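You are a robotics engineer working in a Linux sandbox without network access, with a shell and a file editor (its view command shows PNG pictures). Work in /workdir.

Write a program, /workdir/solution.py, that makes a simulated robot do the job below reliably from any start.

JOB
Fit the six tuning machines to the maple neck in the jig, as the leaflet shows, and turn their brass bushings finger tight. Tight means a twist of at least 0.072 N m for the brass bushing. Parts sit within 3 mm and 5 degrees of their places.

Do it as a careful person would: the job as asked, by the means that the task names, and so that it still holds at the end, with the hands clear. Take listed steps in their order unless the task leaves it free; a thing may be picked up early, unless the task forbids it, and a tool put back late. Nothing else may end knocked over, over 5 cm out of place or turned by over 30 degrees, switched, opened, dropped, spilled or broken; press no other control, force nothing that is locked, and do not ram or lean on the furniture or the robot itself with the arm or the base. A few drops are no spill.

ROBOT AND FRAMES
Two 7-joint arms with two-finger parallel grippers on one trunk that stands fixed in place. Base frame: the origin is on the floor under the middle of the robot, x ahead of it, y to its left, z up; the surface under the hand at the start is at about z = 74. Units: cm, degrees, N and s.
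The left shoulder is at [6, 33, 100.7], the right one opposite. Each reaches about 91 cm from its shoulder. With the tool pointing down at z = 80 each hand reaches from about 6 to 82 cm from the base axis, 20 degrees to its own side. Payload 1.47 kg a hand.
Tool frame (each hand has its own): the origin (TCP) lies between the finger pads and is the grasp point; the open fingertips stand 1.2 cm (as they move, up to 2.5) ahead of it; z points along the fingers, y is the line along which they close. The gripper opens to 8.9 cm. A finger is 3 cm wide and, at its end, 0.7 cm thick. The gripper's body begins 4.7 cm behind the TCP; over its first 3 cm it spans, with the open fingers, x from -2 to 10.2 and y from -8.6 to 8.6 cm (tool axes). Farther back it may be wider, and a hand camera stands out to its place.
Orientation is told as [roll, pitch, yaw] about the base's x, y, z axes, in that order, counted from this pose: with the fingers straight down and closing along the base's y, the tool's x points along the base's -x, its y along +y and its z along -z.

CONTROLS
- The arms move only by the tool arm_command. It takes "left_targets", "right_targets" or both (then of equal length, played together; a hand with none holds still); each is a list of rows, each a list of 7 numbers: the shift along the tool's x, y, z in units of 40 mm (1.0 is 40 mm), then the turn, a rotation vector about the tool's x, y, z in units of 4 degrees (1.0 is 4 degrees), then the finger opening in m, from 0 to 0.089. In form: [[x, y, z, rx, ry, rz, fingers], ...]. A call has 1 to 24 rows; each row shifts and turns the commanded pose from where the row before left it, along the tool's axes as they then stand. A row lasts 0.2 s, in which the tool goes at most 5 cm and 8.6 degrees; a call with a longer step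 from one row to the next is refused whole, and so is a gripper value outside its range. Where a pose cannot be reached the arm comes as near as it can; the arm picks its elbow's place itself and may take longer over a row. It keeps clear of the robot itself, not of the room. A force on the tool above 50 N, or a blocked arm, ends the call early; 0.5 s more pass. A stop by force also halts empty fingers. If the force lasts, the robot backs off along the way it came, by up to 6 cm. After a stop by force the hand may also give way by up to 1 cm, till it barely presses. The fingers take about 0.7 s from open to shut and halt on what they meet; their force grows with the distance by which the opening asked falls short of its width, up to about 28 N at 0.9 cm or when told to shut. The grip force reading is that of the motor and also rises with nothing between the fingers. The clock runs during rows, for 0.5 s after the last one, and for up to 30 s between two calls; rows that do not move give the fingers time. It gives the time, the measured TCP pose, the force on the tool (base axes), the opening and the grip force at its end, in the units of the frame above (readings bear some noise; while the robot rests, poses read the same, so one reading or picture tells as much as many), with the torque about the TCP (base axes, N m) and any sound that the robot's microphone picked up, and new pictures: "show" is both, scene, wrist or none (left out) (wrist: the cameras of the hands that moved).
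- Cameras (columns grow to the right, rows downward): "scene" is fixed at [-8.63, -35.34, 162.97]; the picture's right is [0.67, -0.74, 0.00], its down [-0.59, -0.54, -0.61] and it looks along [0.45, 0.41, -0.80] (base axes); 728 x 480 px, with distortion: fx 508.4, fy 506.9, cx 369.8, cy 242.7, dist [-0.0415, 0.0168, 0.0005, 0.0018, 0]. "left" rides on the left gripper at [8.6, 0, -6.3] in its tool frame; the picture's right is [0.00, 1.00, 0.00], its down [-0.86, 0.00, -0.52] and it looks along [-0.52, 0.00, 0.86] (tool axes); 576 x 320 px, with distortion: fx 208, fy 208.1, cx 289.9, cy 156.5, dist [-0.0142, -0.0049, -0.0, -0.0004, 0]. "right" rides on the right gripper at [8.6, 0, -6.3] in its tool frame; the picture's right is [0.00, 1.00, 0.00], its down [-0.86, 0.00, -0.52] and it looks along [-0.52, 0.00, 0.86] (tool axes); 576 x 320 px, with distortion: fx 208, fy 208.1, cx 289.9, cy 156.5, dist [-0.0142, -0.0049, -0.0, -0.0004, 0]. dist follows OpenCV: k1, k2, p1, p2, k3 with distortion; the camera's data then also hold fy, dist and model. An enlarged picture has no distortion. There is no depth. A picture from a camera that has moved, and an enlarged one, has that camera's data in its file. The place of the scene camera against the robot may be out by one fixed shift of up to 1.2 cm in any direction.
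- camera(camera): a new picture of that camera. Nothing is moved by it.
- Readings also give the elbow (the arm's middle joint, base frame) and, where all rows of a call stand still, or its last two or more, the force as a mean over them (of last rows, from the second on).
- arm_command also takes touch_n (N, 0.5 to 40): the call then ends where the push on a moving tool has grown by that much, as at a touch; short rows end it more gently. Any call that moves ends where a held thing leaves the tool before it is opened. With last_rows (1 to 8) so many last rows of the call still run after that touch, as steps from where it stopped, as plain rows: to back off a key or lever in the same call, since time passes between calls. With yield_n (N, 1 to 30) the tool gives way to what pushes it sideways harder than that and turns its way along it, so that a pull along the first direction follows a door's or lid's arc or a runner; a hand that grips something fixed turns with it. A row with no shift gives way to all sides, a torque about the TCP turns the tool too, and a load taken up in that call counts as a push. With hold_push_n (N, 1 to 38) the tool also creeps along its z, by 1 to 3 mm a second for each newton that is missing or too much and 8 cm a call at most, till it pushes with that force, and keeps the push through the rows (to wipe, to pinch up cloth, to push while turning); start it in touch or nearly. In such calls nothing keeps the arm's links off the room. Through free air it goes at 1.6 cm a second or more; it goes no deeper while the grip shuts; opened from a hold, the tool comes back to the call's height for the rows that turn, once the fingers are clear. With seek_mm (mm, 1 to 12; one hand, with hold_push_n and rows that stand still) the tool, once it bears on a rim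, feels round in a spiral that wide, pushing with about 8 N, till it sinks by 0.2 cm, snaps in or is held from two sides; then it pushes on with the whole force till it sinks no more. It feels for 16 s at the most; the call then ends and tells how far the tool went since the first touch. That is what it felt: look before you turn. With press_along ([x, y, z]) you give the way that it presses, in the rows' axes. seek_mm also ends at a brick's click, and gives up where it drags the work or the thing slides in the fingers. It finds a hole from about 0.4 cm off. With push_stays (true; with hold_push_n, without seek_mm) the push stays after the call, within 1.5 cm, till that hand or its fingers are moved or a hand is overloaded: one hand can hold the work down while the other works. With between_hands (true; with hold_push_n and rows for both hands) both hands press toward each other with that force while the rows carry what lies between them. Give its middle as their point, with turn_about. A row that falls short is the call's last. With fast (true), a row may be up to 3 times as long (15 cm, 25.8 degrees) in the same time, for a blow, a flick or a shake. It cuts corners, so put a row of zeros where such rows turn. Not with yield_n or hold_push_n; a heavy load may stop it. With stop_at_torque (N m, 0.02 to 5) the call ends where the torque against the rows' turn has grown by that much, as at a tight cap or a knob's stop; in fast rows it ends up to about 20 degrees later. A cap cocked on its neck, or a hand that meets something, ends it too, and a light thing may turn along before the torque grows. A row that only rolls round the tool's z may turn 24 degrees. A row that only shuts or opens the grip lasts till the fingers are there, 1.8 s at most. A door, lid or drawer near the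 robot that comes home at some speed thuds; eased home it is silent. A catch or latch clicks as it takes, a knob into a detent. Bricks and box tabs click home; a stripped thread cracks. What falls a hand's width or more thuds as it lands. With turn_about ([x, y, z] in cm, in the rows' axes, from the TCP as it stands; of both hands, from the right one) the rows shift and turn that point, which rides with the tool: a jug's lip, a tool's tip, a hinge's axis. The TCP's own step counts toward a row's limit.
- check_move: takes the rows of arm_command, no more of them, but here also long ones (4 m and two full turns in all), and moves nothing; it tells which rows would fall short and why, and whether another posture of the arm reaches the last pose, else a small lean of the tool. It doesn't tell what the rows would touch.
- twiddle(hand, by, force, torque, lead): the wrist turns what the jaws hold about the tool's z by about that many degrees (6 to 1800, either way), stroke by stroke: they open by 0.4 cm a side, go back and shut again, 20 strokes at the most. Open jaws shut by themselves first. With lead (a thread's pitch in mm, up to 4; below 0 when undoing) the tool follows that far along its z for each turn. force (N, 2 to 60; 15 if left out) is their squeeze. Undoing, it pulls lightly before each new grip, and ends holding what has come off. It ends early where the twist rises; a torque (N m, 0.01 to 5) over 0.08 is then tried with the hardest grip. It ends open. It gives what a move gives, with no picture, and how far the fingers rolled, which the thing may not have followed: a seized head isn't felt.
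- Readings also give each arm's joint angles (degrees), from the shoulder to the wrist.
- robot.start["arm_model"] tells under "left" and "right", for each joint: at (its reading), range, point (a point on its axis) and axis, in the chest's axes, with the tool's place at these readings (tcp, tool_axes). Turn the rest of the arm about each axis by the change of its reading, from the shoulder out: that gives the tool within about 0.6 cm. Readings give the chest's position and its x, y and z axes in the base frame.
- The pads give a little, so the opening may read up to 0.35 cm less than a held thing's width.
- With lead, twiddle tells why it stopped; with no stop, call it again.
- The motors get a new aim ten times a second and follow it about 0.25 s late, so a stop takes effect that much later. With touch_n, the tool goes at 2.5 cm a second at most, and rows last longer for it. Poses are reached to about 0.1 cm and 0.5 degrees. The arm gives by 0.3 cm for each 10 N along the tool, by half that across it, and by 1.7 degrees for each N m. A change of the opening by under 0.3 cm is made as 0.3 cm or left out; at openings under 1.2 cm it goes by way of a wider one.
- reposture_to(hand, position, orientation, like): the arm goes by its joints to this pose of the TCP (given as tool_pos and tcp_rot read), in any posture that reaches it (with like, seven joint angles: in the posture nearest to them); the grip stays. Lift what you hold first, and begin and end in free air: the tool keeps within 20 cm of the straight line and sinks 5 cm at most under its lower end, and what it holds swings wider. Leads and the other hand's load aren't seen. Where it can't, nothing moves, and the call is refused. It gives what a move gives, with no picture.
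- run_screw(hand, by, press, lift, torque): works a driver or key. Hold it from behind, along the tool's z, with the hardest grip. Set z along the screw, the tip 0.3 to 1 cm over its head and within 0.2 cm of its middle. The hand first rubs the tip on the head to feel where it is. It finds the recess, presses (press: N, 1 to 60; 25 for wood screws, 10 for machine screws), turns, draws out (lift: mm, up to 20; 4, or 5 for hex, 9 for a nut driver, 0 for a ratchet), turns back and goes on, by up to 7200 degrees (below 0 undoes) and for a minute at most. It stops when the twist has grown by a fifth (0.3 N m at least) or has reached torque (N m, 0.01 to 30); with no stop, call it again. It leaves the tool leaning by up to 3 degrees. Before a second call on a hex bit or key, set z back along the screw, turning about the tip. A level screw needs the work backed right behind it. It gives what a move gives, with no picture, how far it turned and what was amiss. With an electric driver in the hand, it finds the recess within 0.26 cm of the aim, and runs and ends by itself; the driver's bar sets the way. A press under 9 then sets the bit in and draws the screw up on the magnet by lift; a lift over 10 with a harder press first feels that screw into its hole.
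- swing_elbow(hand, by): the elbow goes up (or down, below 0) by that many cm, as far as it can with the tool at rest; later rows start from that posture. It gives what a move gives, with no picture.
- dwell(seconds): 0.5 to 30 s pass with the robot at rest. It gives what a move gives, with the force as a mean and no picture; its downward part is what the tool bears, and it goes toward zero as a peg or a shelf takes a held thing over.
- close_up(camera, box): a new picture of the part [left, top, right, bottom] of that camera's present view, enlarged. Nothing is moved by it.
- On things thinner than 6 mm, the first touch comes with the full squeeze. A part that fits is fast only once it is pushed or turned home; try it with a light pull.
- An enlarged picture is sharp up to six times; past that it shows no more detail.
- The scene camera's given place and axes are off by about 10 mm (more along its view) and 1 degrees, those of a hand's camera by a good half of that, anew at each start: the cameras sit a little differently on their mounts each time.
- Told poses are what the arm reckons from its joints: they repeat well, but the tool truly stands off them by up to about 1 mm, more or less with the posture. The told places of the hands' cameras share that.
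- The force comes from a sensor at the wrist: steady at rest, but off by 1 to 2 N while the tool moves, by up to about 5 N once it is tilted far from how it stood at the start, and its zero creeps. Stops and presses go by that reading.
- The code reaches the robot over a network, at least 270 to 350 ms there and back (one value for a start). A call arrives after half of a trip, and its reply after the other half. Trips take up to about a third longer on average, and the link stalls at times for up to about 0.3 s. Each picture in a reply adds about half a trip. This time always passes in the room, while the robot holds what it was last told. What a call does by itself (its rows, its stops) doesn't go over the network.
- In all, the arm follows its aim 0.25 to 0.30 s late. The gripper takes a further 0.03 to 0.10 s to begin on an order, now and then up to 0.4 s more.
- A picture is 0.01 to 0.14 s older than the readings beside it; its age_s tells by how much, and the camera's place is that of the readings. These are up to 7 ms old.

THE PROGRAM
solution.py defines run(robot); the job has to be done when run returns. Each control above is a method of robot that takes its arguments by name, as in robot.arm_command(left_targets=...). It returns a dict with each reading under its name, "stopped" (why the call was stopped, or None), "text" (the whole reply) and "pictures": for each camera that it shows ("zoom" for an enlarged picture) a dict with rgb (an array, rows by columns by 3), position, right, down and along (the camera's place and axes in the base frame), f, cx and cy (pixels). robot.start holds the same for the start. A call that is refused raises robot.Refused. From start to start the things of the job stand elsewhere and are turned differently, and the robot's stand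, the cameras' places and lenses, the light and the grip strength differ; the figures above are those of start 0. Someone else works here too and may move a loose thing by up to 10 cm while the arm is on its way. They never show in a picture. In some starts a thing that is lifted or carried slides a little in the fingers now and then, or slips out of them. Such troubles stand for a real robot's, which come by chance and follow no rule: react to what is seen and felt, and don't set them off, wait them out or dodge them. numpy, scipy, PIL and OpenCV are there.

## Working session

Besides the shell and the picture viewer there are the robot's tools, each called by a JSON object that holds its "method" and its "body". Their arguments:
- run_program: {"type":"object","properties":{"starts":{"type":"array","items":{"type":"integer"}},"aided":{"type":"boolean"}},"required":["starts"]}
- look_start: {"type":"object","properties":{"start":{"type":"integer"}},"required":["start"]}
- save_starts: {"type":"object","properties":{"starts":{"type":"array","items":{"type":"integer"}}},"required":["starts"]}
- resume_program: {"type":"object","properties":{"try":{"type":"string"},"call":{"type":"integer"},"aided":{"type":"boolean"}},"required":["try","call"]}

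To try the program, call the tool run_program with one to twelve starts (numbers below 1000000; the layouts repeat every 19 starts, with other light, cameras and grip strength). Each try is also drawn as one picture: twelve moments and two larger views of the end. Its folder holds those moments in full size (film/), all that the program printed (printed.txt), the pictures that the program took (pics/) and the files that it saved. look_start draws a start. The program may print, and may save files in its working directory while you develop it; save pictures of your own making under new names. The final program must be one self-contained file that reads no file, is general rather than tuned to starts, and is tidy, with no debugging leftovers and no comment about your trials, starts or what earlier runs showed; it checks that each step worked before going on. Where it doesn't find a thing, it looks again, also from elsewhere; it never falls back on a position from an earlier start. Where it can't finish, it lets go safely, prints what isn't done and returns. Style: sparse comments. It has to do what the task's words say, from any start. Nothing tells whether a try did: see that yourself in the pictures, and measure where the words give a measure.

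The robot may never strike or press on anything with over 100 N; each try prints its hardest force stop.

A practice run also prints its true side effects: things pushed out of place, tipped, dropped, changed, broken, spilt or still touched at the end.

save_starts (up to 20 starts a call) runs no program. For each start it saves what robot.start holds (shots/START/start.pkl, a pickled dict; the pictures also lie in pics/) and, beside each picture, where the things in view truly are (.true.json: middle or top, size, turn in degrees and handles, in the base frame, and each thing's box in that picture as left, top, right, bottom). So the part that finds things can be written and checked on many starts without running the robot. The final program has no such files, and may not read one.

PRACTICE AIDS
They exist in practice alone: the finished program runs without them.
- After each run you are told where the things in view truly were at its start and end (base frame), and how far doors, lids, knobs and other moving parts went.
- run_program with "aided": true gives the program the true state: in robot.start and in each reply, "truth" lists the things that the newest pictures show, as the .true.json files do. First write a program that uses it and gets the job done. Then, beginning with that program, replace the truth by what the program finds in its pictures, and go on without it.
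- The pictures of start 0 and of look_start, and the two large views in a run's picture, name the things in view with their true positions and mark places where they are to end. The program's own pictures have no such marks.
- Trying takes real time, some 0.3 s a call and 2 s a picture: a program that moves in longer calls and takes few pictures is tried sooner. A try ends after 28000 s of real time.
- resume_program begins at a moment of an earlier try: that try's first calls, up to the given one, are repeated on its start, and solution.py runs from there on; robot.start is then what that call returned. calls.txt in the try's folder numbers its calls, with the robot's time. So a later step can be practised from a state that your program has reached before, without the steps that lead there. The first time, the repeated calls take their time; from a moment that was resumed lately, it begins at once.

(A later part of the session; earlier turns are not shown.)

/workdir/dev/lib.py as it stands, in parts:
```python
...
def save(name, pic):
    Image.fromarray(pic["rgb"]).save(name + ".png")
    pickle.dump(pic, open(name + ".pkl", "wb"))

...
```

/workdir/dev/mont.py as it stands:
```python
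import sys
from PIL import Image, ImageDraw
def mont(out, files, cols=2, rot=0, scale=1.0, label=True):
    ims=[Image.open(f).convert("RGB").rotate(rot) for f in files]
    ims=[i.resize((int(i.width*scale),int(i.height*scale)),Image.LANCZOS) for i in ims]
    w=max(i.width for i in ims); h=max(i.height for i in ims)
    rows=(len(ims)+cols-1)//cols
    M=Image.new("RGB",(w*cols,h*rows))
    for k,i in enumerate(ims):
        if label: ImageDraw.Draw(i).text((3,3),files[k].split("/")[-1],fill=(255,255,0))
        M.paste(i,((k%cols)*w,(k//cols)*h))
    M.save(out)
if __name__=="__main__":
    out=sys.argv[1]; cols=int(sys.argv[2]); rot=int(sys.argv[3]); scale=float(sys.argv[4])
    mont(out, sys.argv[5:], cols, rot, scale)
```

View /tmp/a.png

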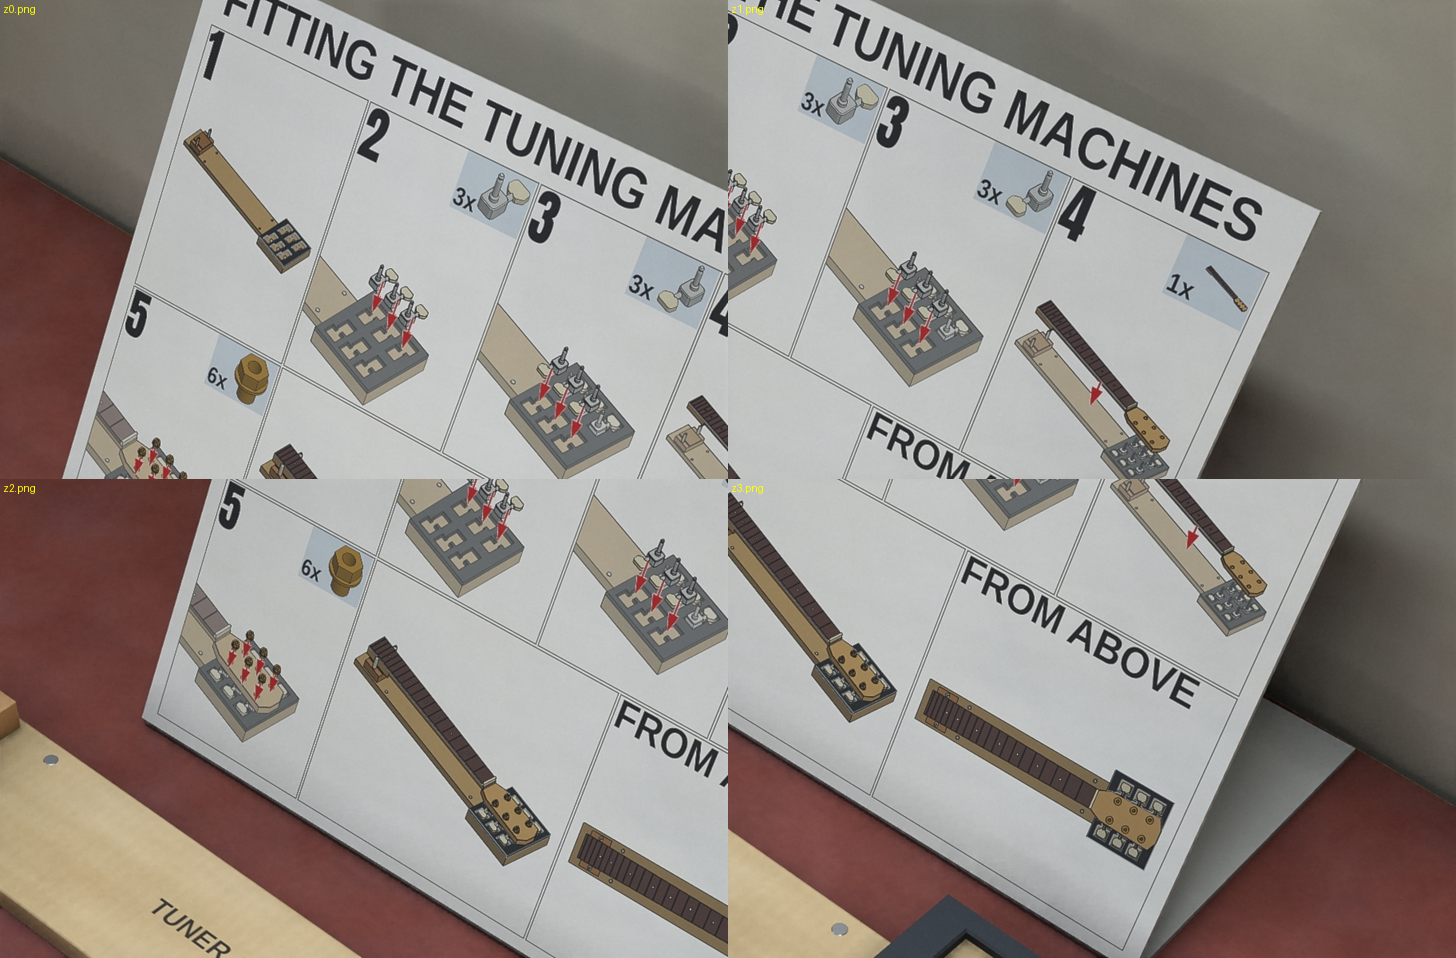

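View /tmp/b.png

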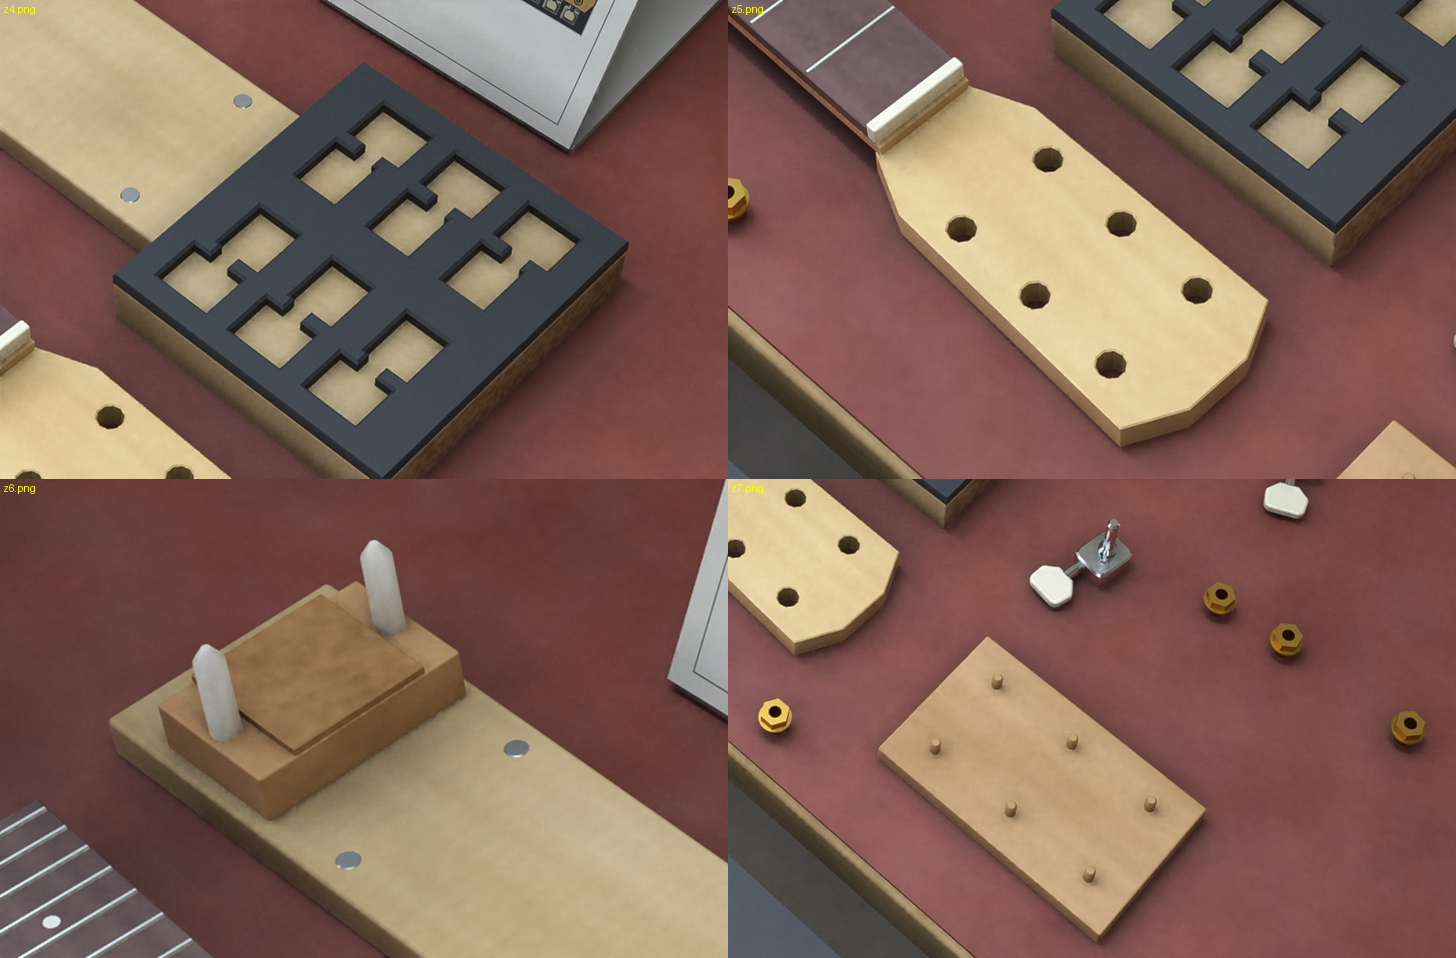

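View /tmp/c.png

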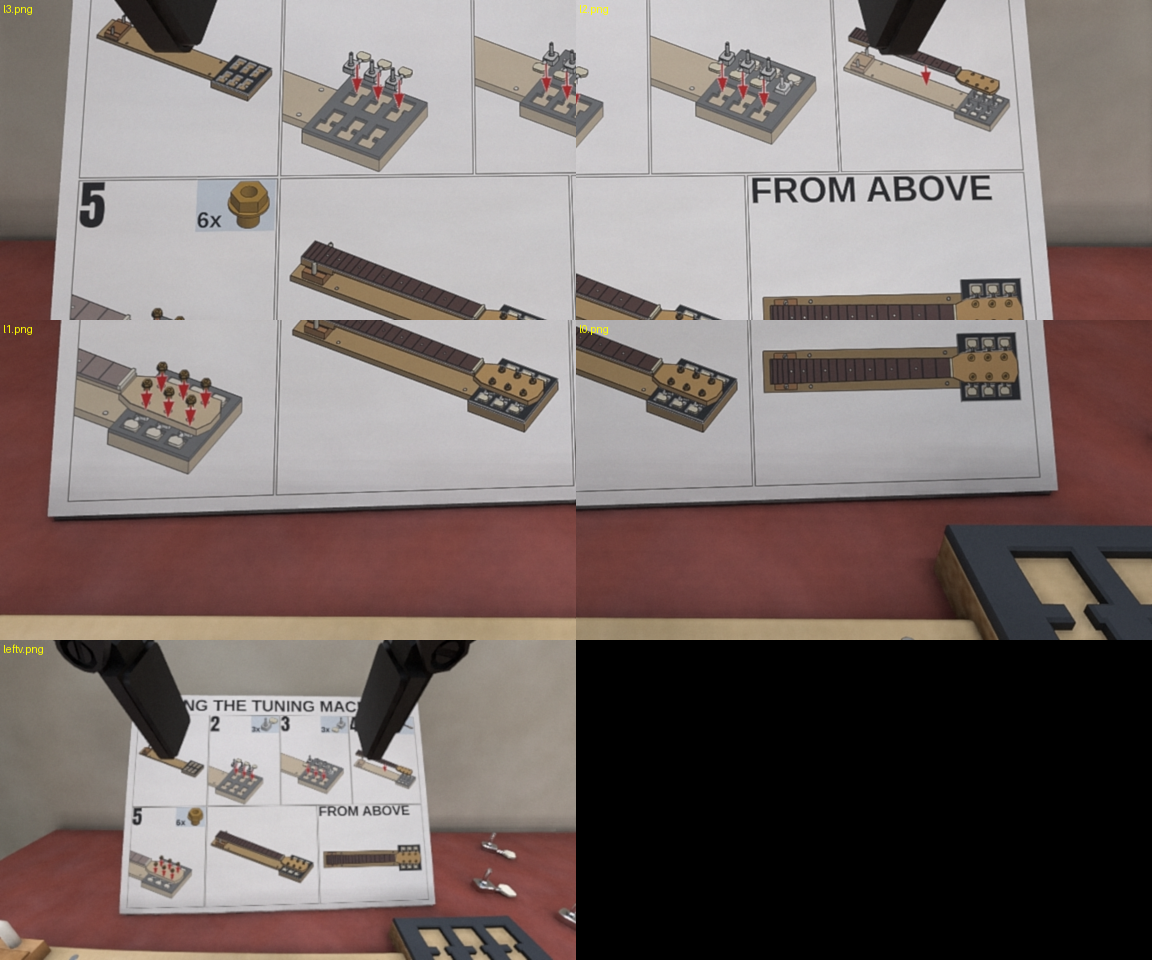

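```bash
cd /workdir; python3 - <<'EOF'
import pickle, json, numpy as np
from PIL import Image
import sys; sys.path.insert(0,'dev')
from mont import mont
fs=[]
for s in range(19):
    d=pickle.load(open(f'shots/{s}/start.pkl','rb'))
    Image.fromarray(d['pictures']['scene']['rgb']).save(f'/tmp/s{s}.png'); fs.append(f'/tmp/s{s}.png')
    th={}
    for c in ('scene','left','right'):
        for t in json.load(open(f'shots/{s}/pics/000_{c}.true.json'))['things']:
            th[(t['name'],tuple(t['centre']))]=t
    print(s,'cam',d['pictures']['scene']['position'], 'L',d['left_tool_pos'],'R',d['right_tool_pos'], 'chest', d['chest position'], 'f', d['pictures']['left']['f'], d['pictures']['left']['rgb'].shape)
    for n in ('maple neck','leaflet','small peg board','tuning machine','brass bushing'):
        L=[t for k,t in th.items() if k[0]==n]
        print('   ',n[:6],L[0]['size'] if L else '',L[0]['foot_top_z'] if L else '',' '.join('(%.0f,%.0f,%.0f%s)'%(t['centre'][0],t['centre'][1],t['yaw'],'' if t['tilt']==0 else ' T%d'%t['tilt']) for t in L))
    o=[k for k in th if k[0] not in ('maple neck','leaflet','small peg board','tuning machine','brass bushing')]
    if o: print('   OTHER',o)
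mont('/tmp/a.png',fs[:9],3,0,0.8); mont('/tmp/b.png',fs[9:],3,0,0.8)
EOF
```

```text
0 cam [ -8.63 -35.34 162.97] L [43.29, 16.24, 102.18] R [42.46, -18.38, 106.57] chest [0.01, -0.0, 100.7] f 208.0 (320, 576, 3)
    maple  [56.7, 7.2, 2.8] [74.0, 76.7] (31,24,-93)
    leafle [42.0, 19.3, 26.5] [74.0, 100.5] (64,23,-88)
    small  [13.0, 8.0, 1.8] [74.0, 75.8] (28,-16,-90)
    tuning [2.5, 5.0, 3.8] [74.0, 77.8] (39,-10,80) (24,-32,95) (67,-18,140) (54,-32,-34) (57,-9,169) (50,-15,114)
    brass  [1.6, 1.6, 1.5] [74.0, 75.5] (43,-33,171) (42,-17,-98) (22,-5,-60) (42,-27,109) (23,14,94) (42,-20,-83)
1 cam [ 18.22   8.   180.77] L [39.76, 23.82, 106.41] R [45.14, -10.16, 103.37] chest [-0.0, 0.01, 100.71] f 208.0 (320, 576, 3)
    maple  [56.7, 7.2, 2.8] [74.0, 76.7] (38,40,-87)
    leafle [42.0, 19.3, 26.5] [74.0, 100.5] (72,27,-87)
    small  [13.0, 8.0, 1.8] [74.0, 75.8] (38,-6,-90)
    tuning [2.5, 5.0, 3.8] [74.0, 77.8] (41,-22,135) (48,-8,154) (74,-2,45) (55,3,-129) (40,7,21) (61,-7,-173)
    brass  [1.6, 1.6, 1.5] [74.0, 75.5] (46,24,-14 T180) (74,-14,145) (48,-2,24) (66,-8,111) (34,-19,17) (47,-17,-85)
2 cam [  4.93  22.04 180.83] L [56.51, 31.85, 102.17] R [44.29, -13.37, 105.49] chest [0.0, 0.0, 100.71] f 208.0 (320, 576, 3)
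    maple  [56.7, 7.2, 2.8] [74.0, 76.8] (37,26,-94)
    leafle [42.0, 19.3, 26.5] [74.0, 100.5] (69,18,-91)
    small  [13.0, 8.0, 1.8] [74.0, 75.8] (34,-11,-86)
    tuning [2.5, 5.0, 3.8] [74.0, 77.8] (51,-11,14) (54,-2,138) (50,-25,-47) (67,-9,16) (37,-27,98) (43,-10,-131)
    brass  [1.6, 1.6, 1.5] [74.0, 75.5] (30,-24,126) (37,-6,-46) (27,15,-63) (39,-22,-87) (26,10,-59) (44,-26,-63)
3 cam [ 12.36 -65.96 129.83] L [43.9, 14.66, 102.99] R [36.87, -13.21, 108.52] chest [0.01, 0.01, 100.67] f 208.0 (320, 576, 3)
    maple  [56.7, 7.2, 2.8] [74.0, 76.7] (53,40,85)
    leafle [42.0, 19.3, 26.5] [74.0, 100.5] (84,16,-87)
    small  [13.0, 8.0, 1.8] [74.0, 75.8] (49,-16,-86)
    tuning [2.5, 5.0, 3.8] [74.0, 77.8] (66,-23,-107) (49,-32,-119) (76,-15,57) (77,-31,-115) (63,-9,125) (86,-11,93)
    brass  [1.6, 1.6, 1.5] [74.0, 75.5] (51,2,15) (56,-23,-14 T71) (43,-25,61) (45,-6,-124) (58,-14,95) (58,-18,-127)
4 cam [ 22.93 -73.37 121.78] L [43.94, 14.66, 102.57] R [41.86, -19.69, 107.94] chest [-0.01, -0.01, 100.7] f 208.0 (320, 576, 3)
    maple  [56.7, 7.2, 2.8] [74.0, 76.8] (42,27,-93)
    leafle [42.0, 19.3, 26.5] [74.0, 100.5] (78,10,-87)
    small  [13.0, 8.0, 1.8] [74.0, 75.8] (44,-16,-90)
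    tuning [2.5, 5.0, 3.8] [74.0, 77.8] (52,-21,176) (52,-30,-130) (70,-28,68) (42,-29,147) (65,-17,86) (52,-8,174)
    brass  [1.6, 1.6, 1.5] [74.0, 75.5] (38,-15,-112) (58,-17,155) (52,-14,-123) (51,13,80) (37,-6,40) (72,-18,-172)
5 cam [  5.17 -72.19 122.29] L [37.84, 10.02, 110.42] R [42.74, -17.73, 102.62] chest [0.0, -0.02, 100.71] f 208.0 (320, 576, 3)
    maple  [56.7, 7.2, 2.8] [74.0, 76.8] (33,26,-85)
    leafle [42.0, 19.3, 26.5] [74.0, 100.5] (69,14,-93)
    small  [13.0, 8.0, 1.8] [74.0, 75.8] (34,-10,-90)
    tuning [2.5, 5.0, 3.8] [74.0, 77.8] (42,-15,-48) (35,-31,154) (44,-31,-98) (61,-12,10) (52,-13,-68) (44,-8,109)
    brass  [1.6, 1.6, 1.5] [74.0, 75.5] (59,-26,73) (39,-23,5) (43,-20,-178) (30,-22,42) (53,-6,167) (30,-9,97)
6 cam [-11.72 -74.28 114.11] L [38.46, 7.29, 109.99] R [41.56, -34.33, 102.57] chest [-0.0, 0.02, 100.72] f 208.0 (320, 576, 3)
    maple  [56.7, 7.2, 2.8] [74.0, 76.7] (32,27,80)
    leafle [42.0, 19.3, 26.5] [74.0, 100.5] (62,5,-90)
    small  [13.0, 8.0, 1.8] [74.0, 75.8] (26,-28,-90)
    tuning [2.5, 5.0, 3.8] [74.0, 77.8] (46,-20,82) (45,-32,117) (42,-41,-154) (28,-40,148) (62,-29,-13) (54,-35,101)
    brass  [1.6, 1.6, 1.5] [74.0, 75.5] (58,-23,27) (33,-8,-35) (54,-24,-117) (42,-25,55) (26,-24,-108) (28,-13,82)
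7 cam [ -1.44  36.25 181.16] L [38.87, 25.17, 108.04] R [38.07, -9.27, 110.39] chest [-0.0, 0.01, 100.71] f 208.0 (320, 576, 3)
    maple  [56.7, 7.2, 2.8] [74.0, 76.7] (32,43,88)
    leafle [42.0, 19.3, 26.5] [74.0, 100.5] (68,22,-86)
    small  [13.0, 8.0, 1.8] [74.0, 75.8] (34,-6,-90)
    tuning [2.5, 5.0, 3.8] [74.0, 77.8] (42,-1,-119) (62,-17,2) (47,-9,-1) (52,-1,-93) (56,-16,-56) (61,-4,65)
    brass  [1.6, 1.6, 1.5] [74.0, 75.5] (50,3,-178) (39,-21,108) (46,-17,-77) (28,-15,99) (53,4,-147) (41,24,157)
8 cam [-20.9  -32.31 148.43] L [42.71, 28.14, 103.3] R [37.73, -10.23, 107.77] chest [0.01, -0.0, 100.7] f 208.0 (320, 576, 3)
    maple  [56.7, 7.2, 2.8] [74.0, 76.8] (33,40,-85)
    leafle [42.0, 19.3, 26.5] [74.0, 100.5] (69,28,-89)
    small  [13.0, 8.0, 1.8] [74.0, 75.8] (34,-6,-90)
    tuning [2.5, 5.0, 3.8] [74.0, 77.8] (51,0,163) (34,4,-93) (55,-20,113) (64,-3,-168) (38,-22,-118) (29,-19,27)
    brass  [1.6, 1.6, 1.5] [74.0, 75.5] (45,-14,69) (51,-10,-156) (43,-4,2) (40,8,33) (48,-17,-97) (54,-5,69)
9 cam [ -9.27 -32.44 155.27] L [37.73, 26.79, 107.93] R [36.78, -13.32, 108.19] chest [-0.02, -0.01, 100.71] f 208.0 (320, 576, 3)
    maple  [56.7, 7.2, 2.8] [74.0, 76.8] (28,32,-92)
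    leafle [42.0, 19.3, 26.5] [74.0, 100.5] (64,23,-90)
    small  [13.0, 8.0, 1.8] [74.0, 75.8] (28,-6,-90)
    tuning [2.5, 5.0, 3.8] [74.0, 77.8] (38,-11,173) (36,-23,179) (43,-21,32) (43,0,78) (50,-9,84) (50,4,-128)
    brass  [1.6, 1.6, 1.5] [74.0, 75.5] (36,30,-81) (66,-2,-155) (56,-10,85) (52,-14,-47) (36,0,124) (43,-8,107)
10 cam [ 11.64   0.8  180.56] L [44.85, 11.31, 100.9] R [39.35, -24.47, 108.85] chest [-0.03, 0.01, 100.7] f 208.0 (320, 576, 3)
    maple  [56.7, 7.2, 2.8] [74.0, 76.8] (38,20,-90)
    leafle [42.0, 19.3, 26.5] [74.0, 100.5] (74,11,-88)
    small  [13.0, 8.0, 1.8] [74.0, 75.8] (38,-21,-90)
    tuning [2.5, 5.0, 3.8] [74.0, 77.8] (46,11,174) (35,-35,-106) (53,-24,-70) (68,-20,-109) (46,-28,174) (68,-33,83)
    brass  [1.6, 1.6, 1.5] [74.0, 75.5] (31,-22,124) (47,-18,87) (64,-14,135) (52,-32,119) (31,3,77) (49,-13,-47)
11 cam [-16.76 -35.64 163.07] L [44.3, 13.33, 102.8] R [39.26, -24.55, 106.75] chest [0.01, -0.01, 100.7] f 208.0 (320, 576, 3)
    maple  [56.7, 7.2, 2.8] [74.0, 76.8] (35,29,-100)
    leafle [42.0, 19.3, 26.5] [74.0, 100.5] (68,8,-91)
    small  [13.0, 8.0, 1.8] [74.0, 75.8] (34,-21,-90)
    tuning [2.5, 5.0, 3.8] [74.0, 77.8] (40,-38,-120) (33,-37,-79) (53,-20,4) (55,-29,-92) (47,-28,-137) (47,-19,-144)
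    brass  [1.6, 1.6, 1.5] [74.0, 75.5] (46,-14,-90) (59,-22,-170) (28,-10,163) (41,-23,1) (35,-4,-99) (42,-18,-43)
12 cam [ 1.1000e-01 -1.0503e+02  2.1196e+02] L [37.52, 11.1, 107.09] R [40.74, -22.02, 103.39] chest [0.01, -0.01, 100.71] f 208.0 (320, 576, 3)
    maple  [56.7, 7.2, 2.8] [74.0, 76.8] (43,23,-85)
    leafle   
    small  [13.0, 8.0, 1.8] [74.0, 75.8] (44,-21,-90)
    tuning [2.5, 5.0, 3.8] [74.0, 77.8] (53,-13,-118) (62,-28,-156) (52,-22,11) (79,-18,117) (48,-38,-149) (65,-40,-157)
    brass  [1.6, 1.6, 1.5] [74.0, 75.5] (68,-24,20) (54,-40,92) (42,-11,132) (38,-11,-6) (71,-16,-80) (68,-30,33)
13 cam [ 18.28  -0.83 183.42] L [44.65, 12.1, 100.83] R [38.48, -25.7, 111.3] chest [-0.01, -0.01, 100.69] f 208.0 (320, 576, 3)
    maple  [56.7, 7.2, 2.8] [74.0, 76.8] (41,30,-97)
    leafle [42.0, 19.3, 26.5] [74.0, 100.5] (74,16,-92)
    small  [13.0, 8.0, 1.8] [74.0, 75.8] (38,-16,-90)
    tuning [2.5, 5.0, 3.8] [74.0, 77.8] (37,-2,96) (72,-18,150) (74,-30,19) (50,-10,-98) (44,-37,-177) (60,-32,159)
    brass  [1.6, 1.6, 1.5] [74.0, 75.5] (53,-17,-42) (57,-7,-174) (45,-2,-54) (39,-31,-138) (63,-9,115) (38,-25,104)
14 cam [ 15.55 -68.49 116.95] L [42.09, 19.21, 101.73] R [42.81, -17.5, 102.03] chest [0.01, -0.0, 100.69] f 208.0 (320, 576, 3)
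    maple  [56.7, 7.2, 2.8] [74.0, 76.8] (36,36,-90)
    leafle [42.0, 19.3, 26.5] [74.0, 100.5] (73,14,-89)
    small  [13.0, 8.0, 1.8] [74.0, 75.8] (38,-11,-90)
    tuning [2.5, 5.0, 3.8] [74.0, 77.8] (39,1,-80) (78,-16,-91) (67,-12,96) (50,-6,106) (43,-28,144) (46,-13,-2)
    brass  [1.6, 1.6, 1.5] [74.0, 75.5] (51,-15,-6) (59,-4,51) (50,-0,131) (58,-12,36) (56,-8,-109) (56,-24,-130)
15 cam [ -2.84 -65.46 108.47] L [41.71, 20.08, 106.57] R [37.87, -10.11, 109.57] chest [-0.0, 0.01, 100.71] f 208.0 (320, 576, 3)
    maple  [56.7, 7.2, 2.8] [74.0, 76.7] (34,30,-90)
    leafle [42.0, 19.3, 26.5] [74.0, 100.5] (67,12,-87)
    small  [13.0, 8.0, 1.8] [74.0, 75.8] (33,-21,-80)
    tuning [2.5, 5.0, 3.8] [74.0, 77.8] (49,-27,166) (32,-7,147) (63,-15,-137) (39,-7,96) (57,-23,17) (49,-13,-76)
    brass  [1.6, 1.6, 1.5] [74.0, 75.5] (41,-23,-70) (44,-29,145) (54,-7,-13) (30,-20,-105) (33,-15,-25) (46,-7,-160)
16 cam [ 12.65  86.85 129.77] L [42.4, 18.42, 101.93] R [42.11, -19.21, 108.08] chest [-0.0, -0.0, 100.7] f 208.0 (320, 576, 3)
    maple  [56.7, 7.2, 2.8] [74.0, 76.8] (34,19,-90)
    leafle [42.0, 19.3, 26.5] [74.0, 100.5] (69,11,-92)
    small  [13.0, 8.0, 1.8] [74.0, 75.8] (34,-21,-110)
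    tuning [2.5, 5.0, 3.8] [74.0, 77.8] (63,-21,136) (41,-41,142) (53,-17,176) (68,-15,118) (52,-36,104) (45,-22,94)
    brass  [1.6, 1.6, 1.5] [74.0, 75.5] (50,-10,138) (52,-29,54) (27,-3,-118) (33,-27,-95) (40,15,-88) (43,-14,50)
17 cam [ 11.82 -77.63 111.51] L [36.87, 13.25, 107.84] R [42.75, -17.76, 107.01] chest [-0.0, 0.01, 100.71] f 208.0 (320, 576, 3)
    maple  [56.7, 7.2, 2.8] [74.0, 76.8] (37,29,-93)
    leafle [42.0, 19.3, 26.5] [74.0, 100.5] (72,16,-86)
    small  [13.0, 8.0, 1.8] [74.0, 75.8] (37,-14,-87)
    tuning [2.5, 5.0, 3.8] [74.0, 77.8] (50,-9,157) (50,-24,68) (35,-30,-134) (72,-11,-155) (58,-9,101) (70,-26,79)
    brass  [1.6, 1.6, 1.5] [74.0, 75.5] (46,13,-106) (51,-15,52) (33,-5,69 T180) (37,-24,-101) (64,-18,-24) (34,-15,110)
18 cam [ -8.72 -71.12 113.87] L [43.65, 15.42, 101.22] R [42.18, -19.08, 108.67] chest [0.01, -0.01, 100.71] f 208.0 (320, 576, 3)
    maple  [56.7, 7.2, 2.8] [74.0, 76.7] (36,22,81)
    leafle [42.0, 19.3, 26.5] [74.0, 100.5] (67,11,-85)
    small  [13.0, 8.0, 1.8] [74.0, 75.8] (32,-15,-103)
    tuning [2.5, 5.0, 3.8] [74.0, 77.8] (48,-15,-99) (58,-33,-23) (66,-17,-1) (55,-26,-177) (49,-39,-124) (45,-28,40)
    brass  [1.6, 1.6, 1.5] [74.0, 75.5] (39,-31,82) (48,-23,-176) (40,-12,-92) (36,-26,-25) (32,-12,169) (62,-18,-117)
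```

View /tmp/a.png

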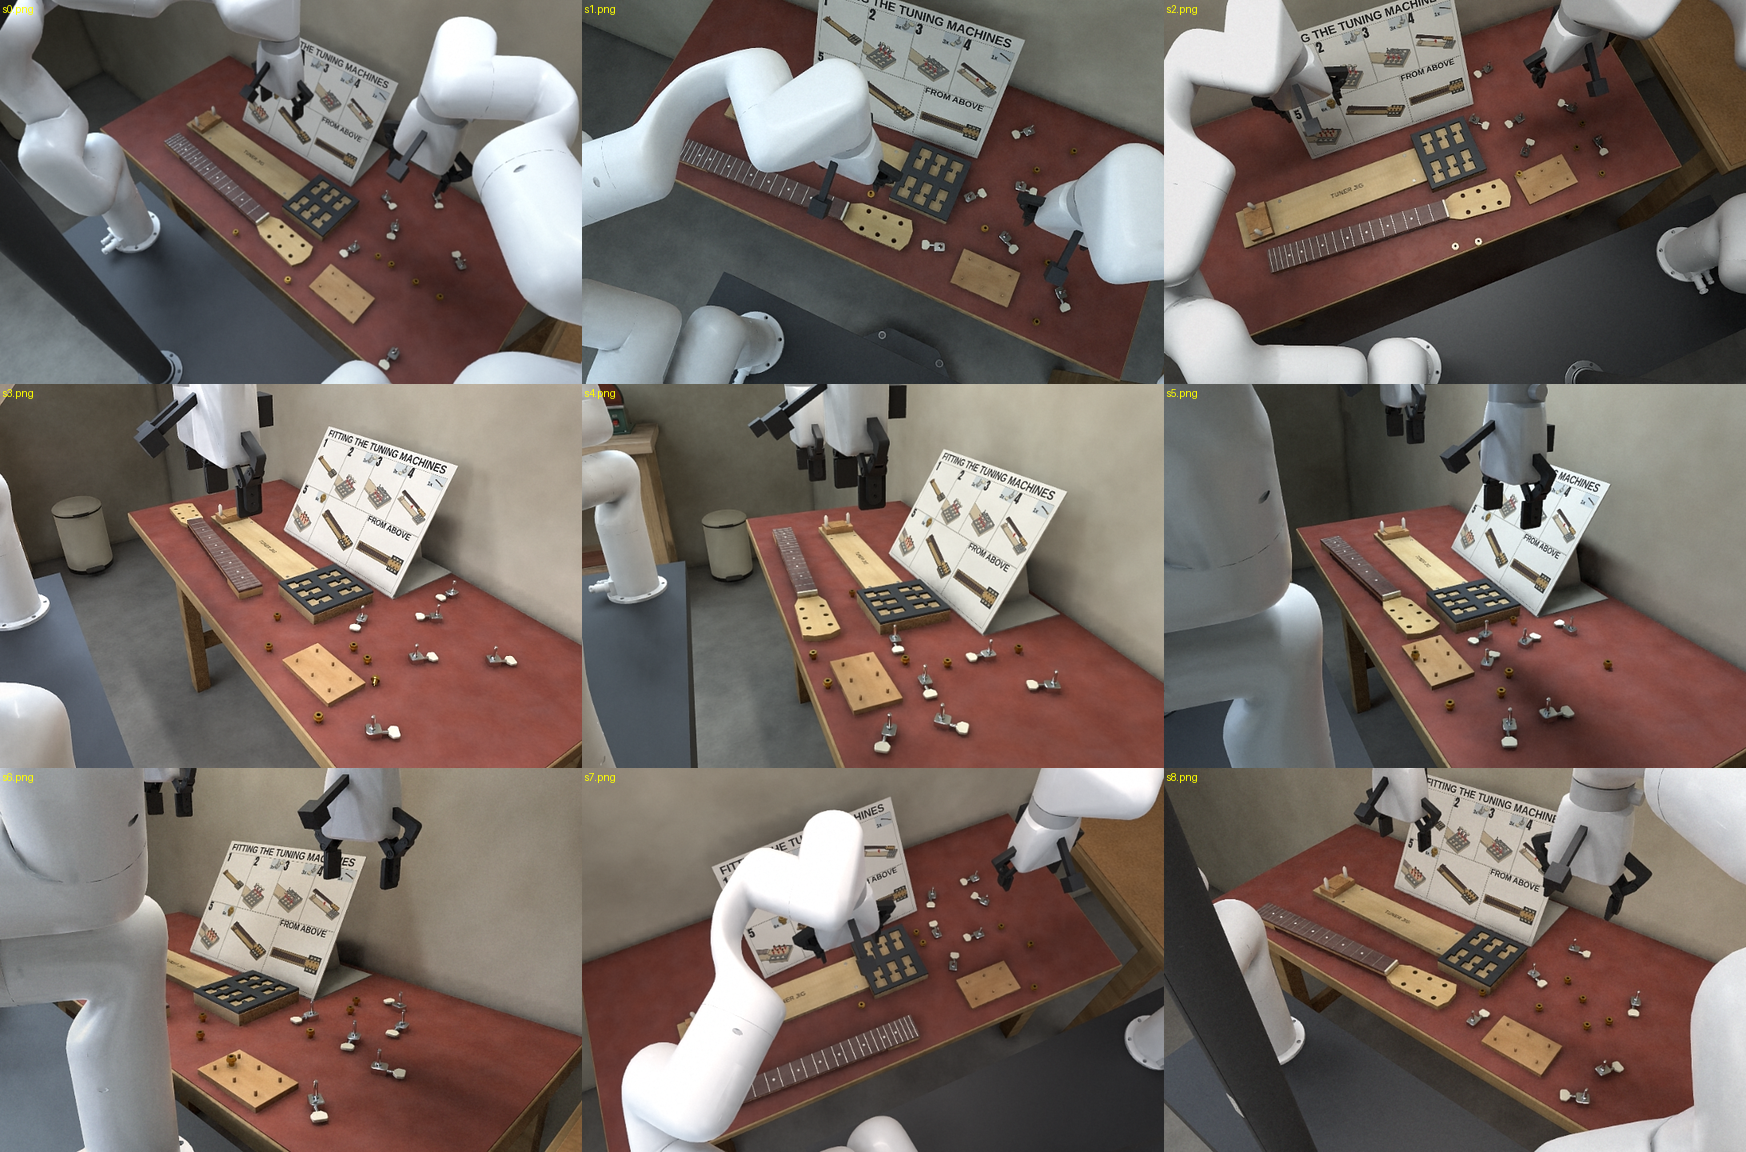

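View /tmp/b.png

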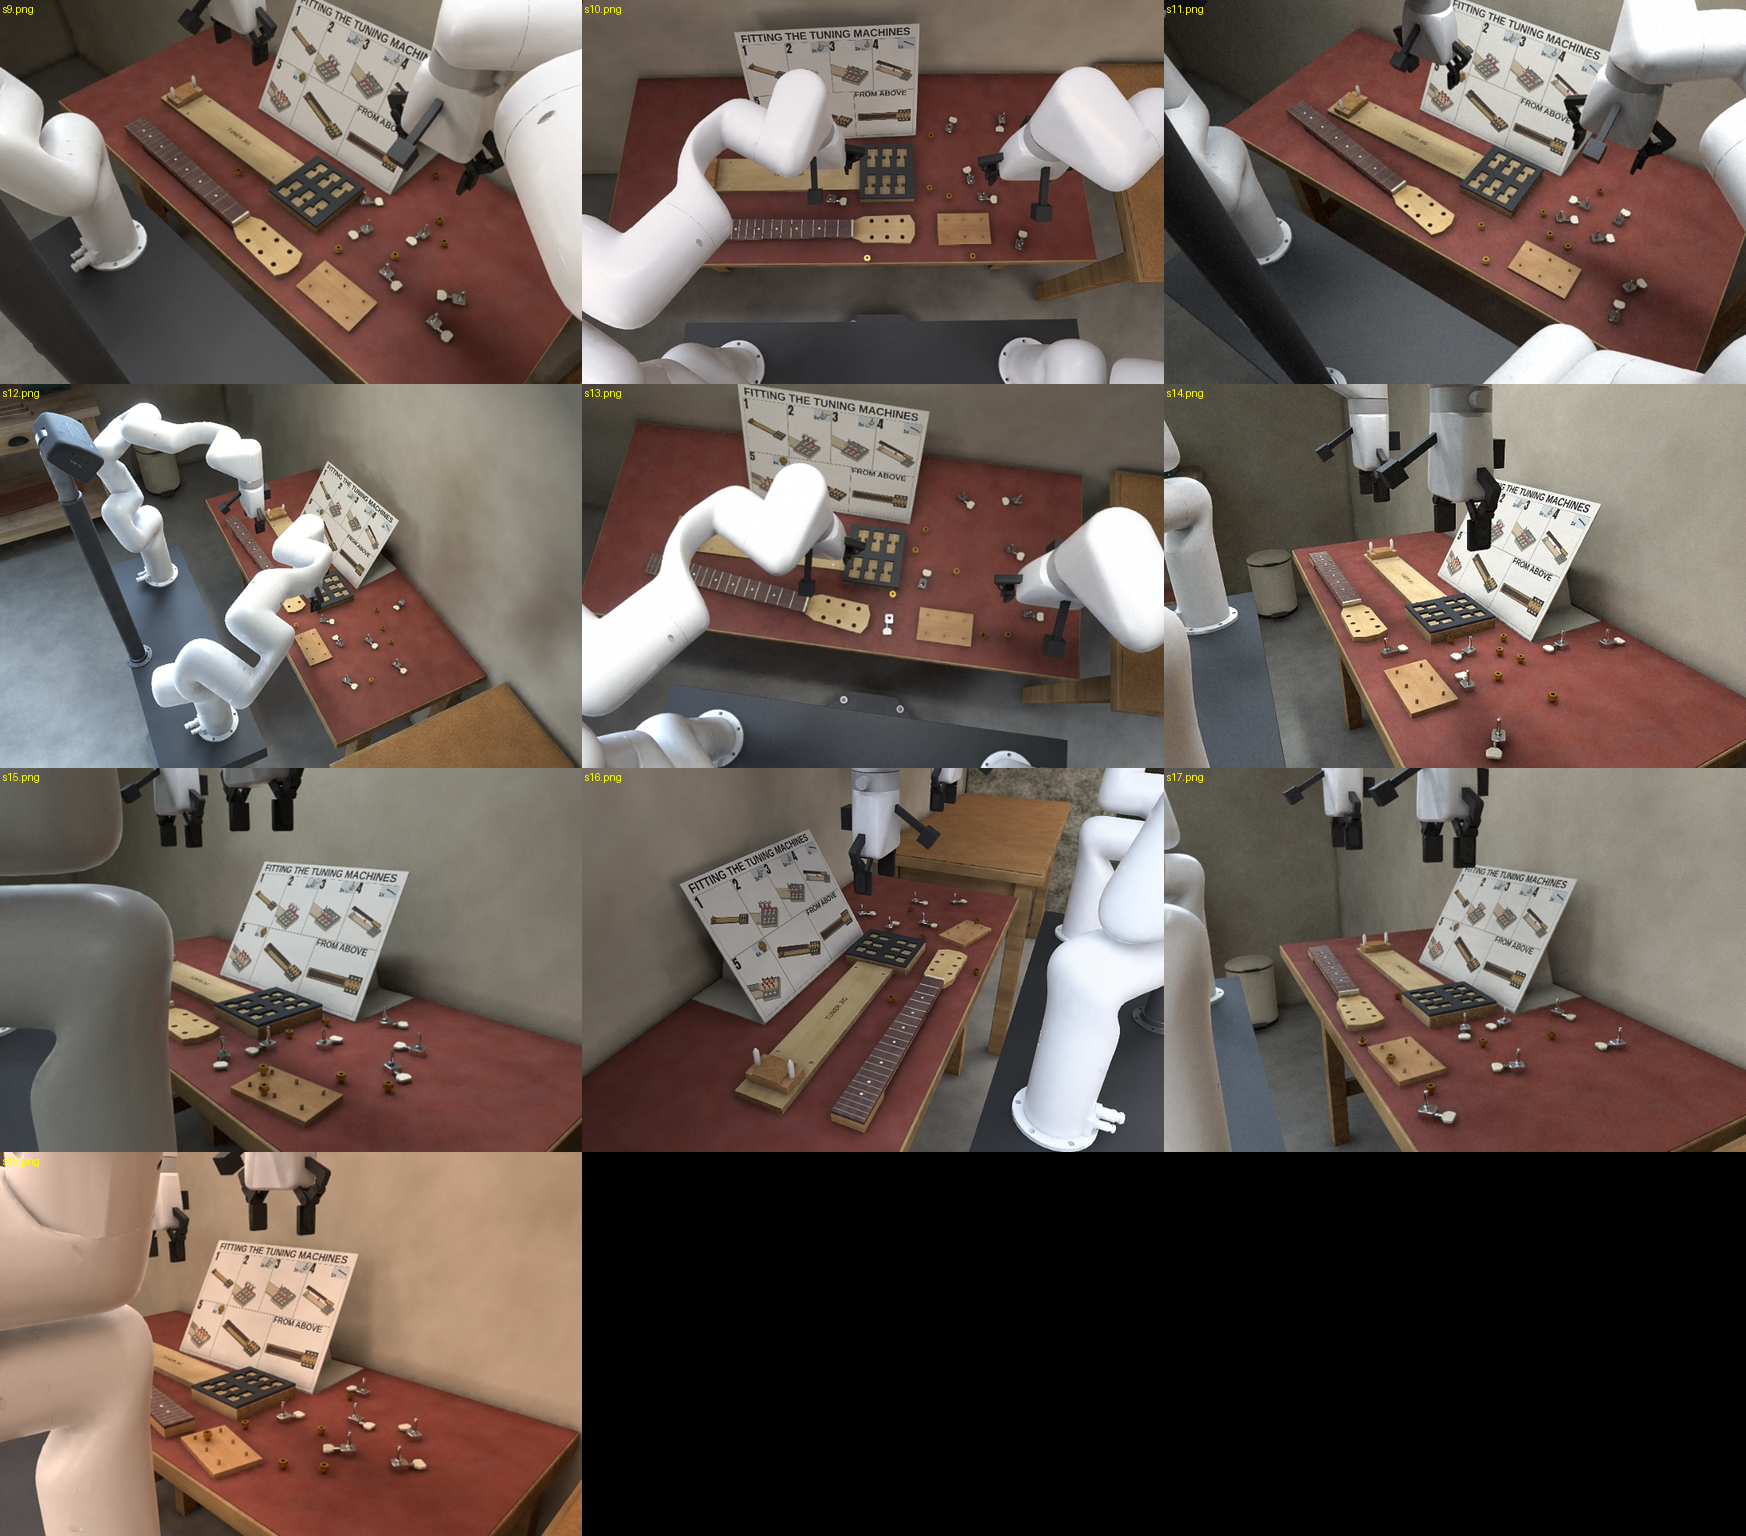

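{"method": "save_starts", "body": {"starts": [19,20,21,22,23,24,25,26,27,28,29,30,31,32,33,34,35,36,37,39]}}

```text
shots/19: start.pkl, pics/000_scene.true.json, pics/000_right.true.json, pics/000_left.true.json
shots/20: start.pkl, pics/000_scene.true.json, pics/000_right.true.json, pics/000_left.true.json
shots/21: start.pkl, pics/000_scene.true.json, pics/000_right.true.json, pics/000_left.true.json
shots/22: start.pkl, pics/000_scene.true.json, pics/000_right.true.json, pics/000_left.true.json
shots/23: start.pkl, pics/000_scene.true.json, pics/000_right.true.json, pics/000_left.true.json
shots/24: start.pkl, pics/000_scene.true.json, pics/000_right.true.json, pics/000_left.true.json
shots/25: start.pkl, pics/000_scene.true.json, pics/000_right.true.json, pics/000_left.true.json
shots/26: start.pkl, pics/000_scene.true.json, pics/000_right.true.json, pics/000_left.true.json
shots/27: start.pkl, pics/000_scene.true.json, pics/000_right.true.json, pics/000_left.true.json
shots/28: start.pkl, pics/000_scene.true.json, pics/000_right.true.json, pics/000_left.true.json
shots/29: start.pkl, pics/000_scene.true.json, pics/000_right.true.json, pics/000_left.true.json
shots/30: start.pkl, pics/000_scene.true.json, pics/000_right.true.json, pics/000_left.true.json
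shots/31: start.pkl, pics/000_scene.true.json, pics/000_right.true.json, pics/000_left.true.json
shots/32: start.pkl, pics/000_scene.true.json, pics/000_right.true.json, pics/000_left.true.json
shots/33: start.pkl, pics/000_scene.true.json, pics/000_right.true.json, pics/000_left.true.json
shots/34: start.pkl, pics/000_scene.true.json, pics/000_right.true.json, pics/000_left.true.json
shots/35: start.pkl, pics/000_scene.true.json, pics/000_right.true.json, pics/000_left.true.json
shots/36: start.pkl, pics/000_scene.true.json, pics/000_right.true.json, pics/000_left.true.json
shots/37: start.pkl, pics/000_scene.true.json, pics/000_right.true.json, pics/000_left.true.json
shots/39: start.pkl, pics/000_scene.true.json, pics/000_right.true.json, pics/000_left.true.json
```

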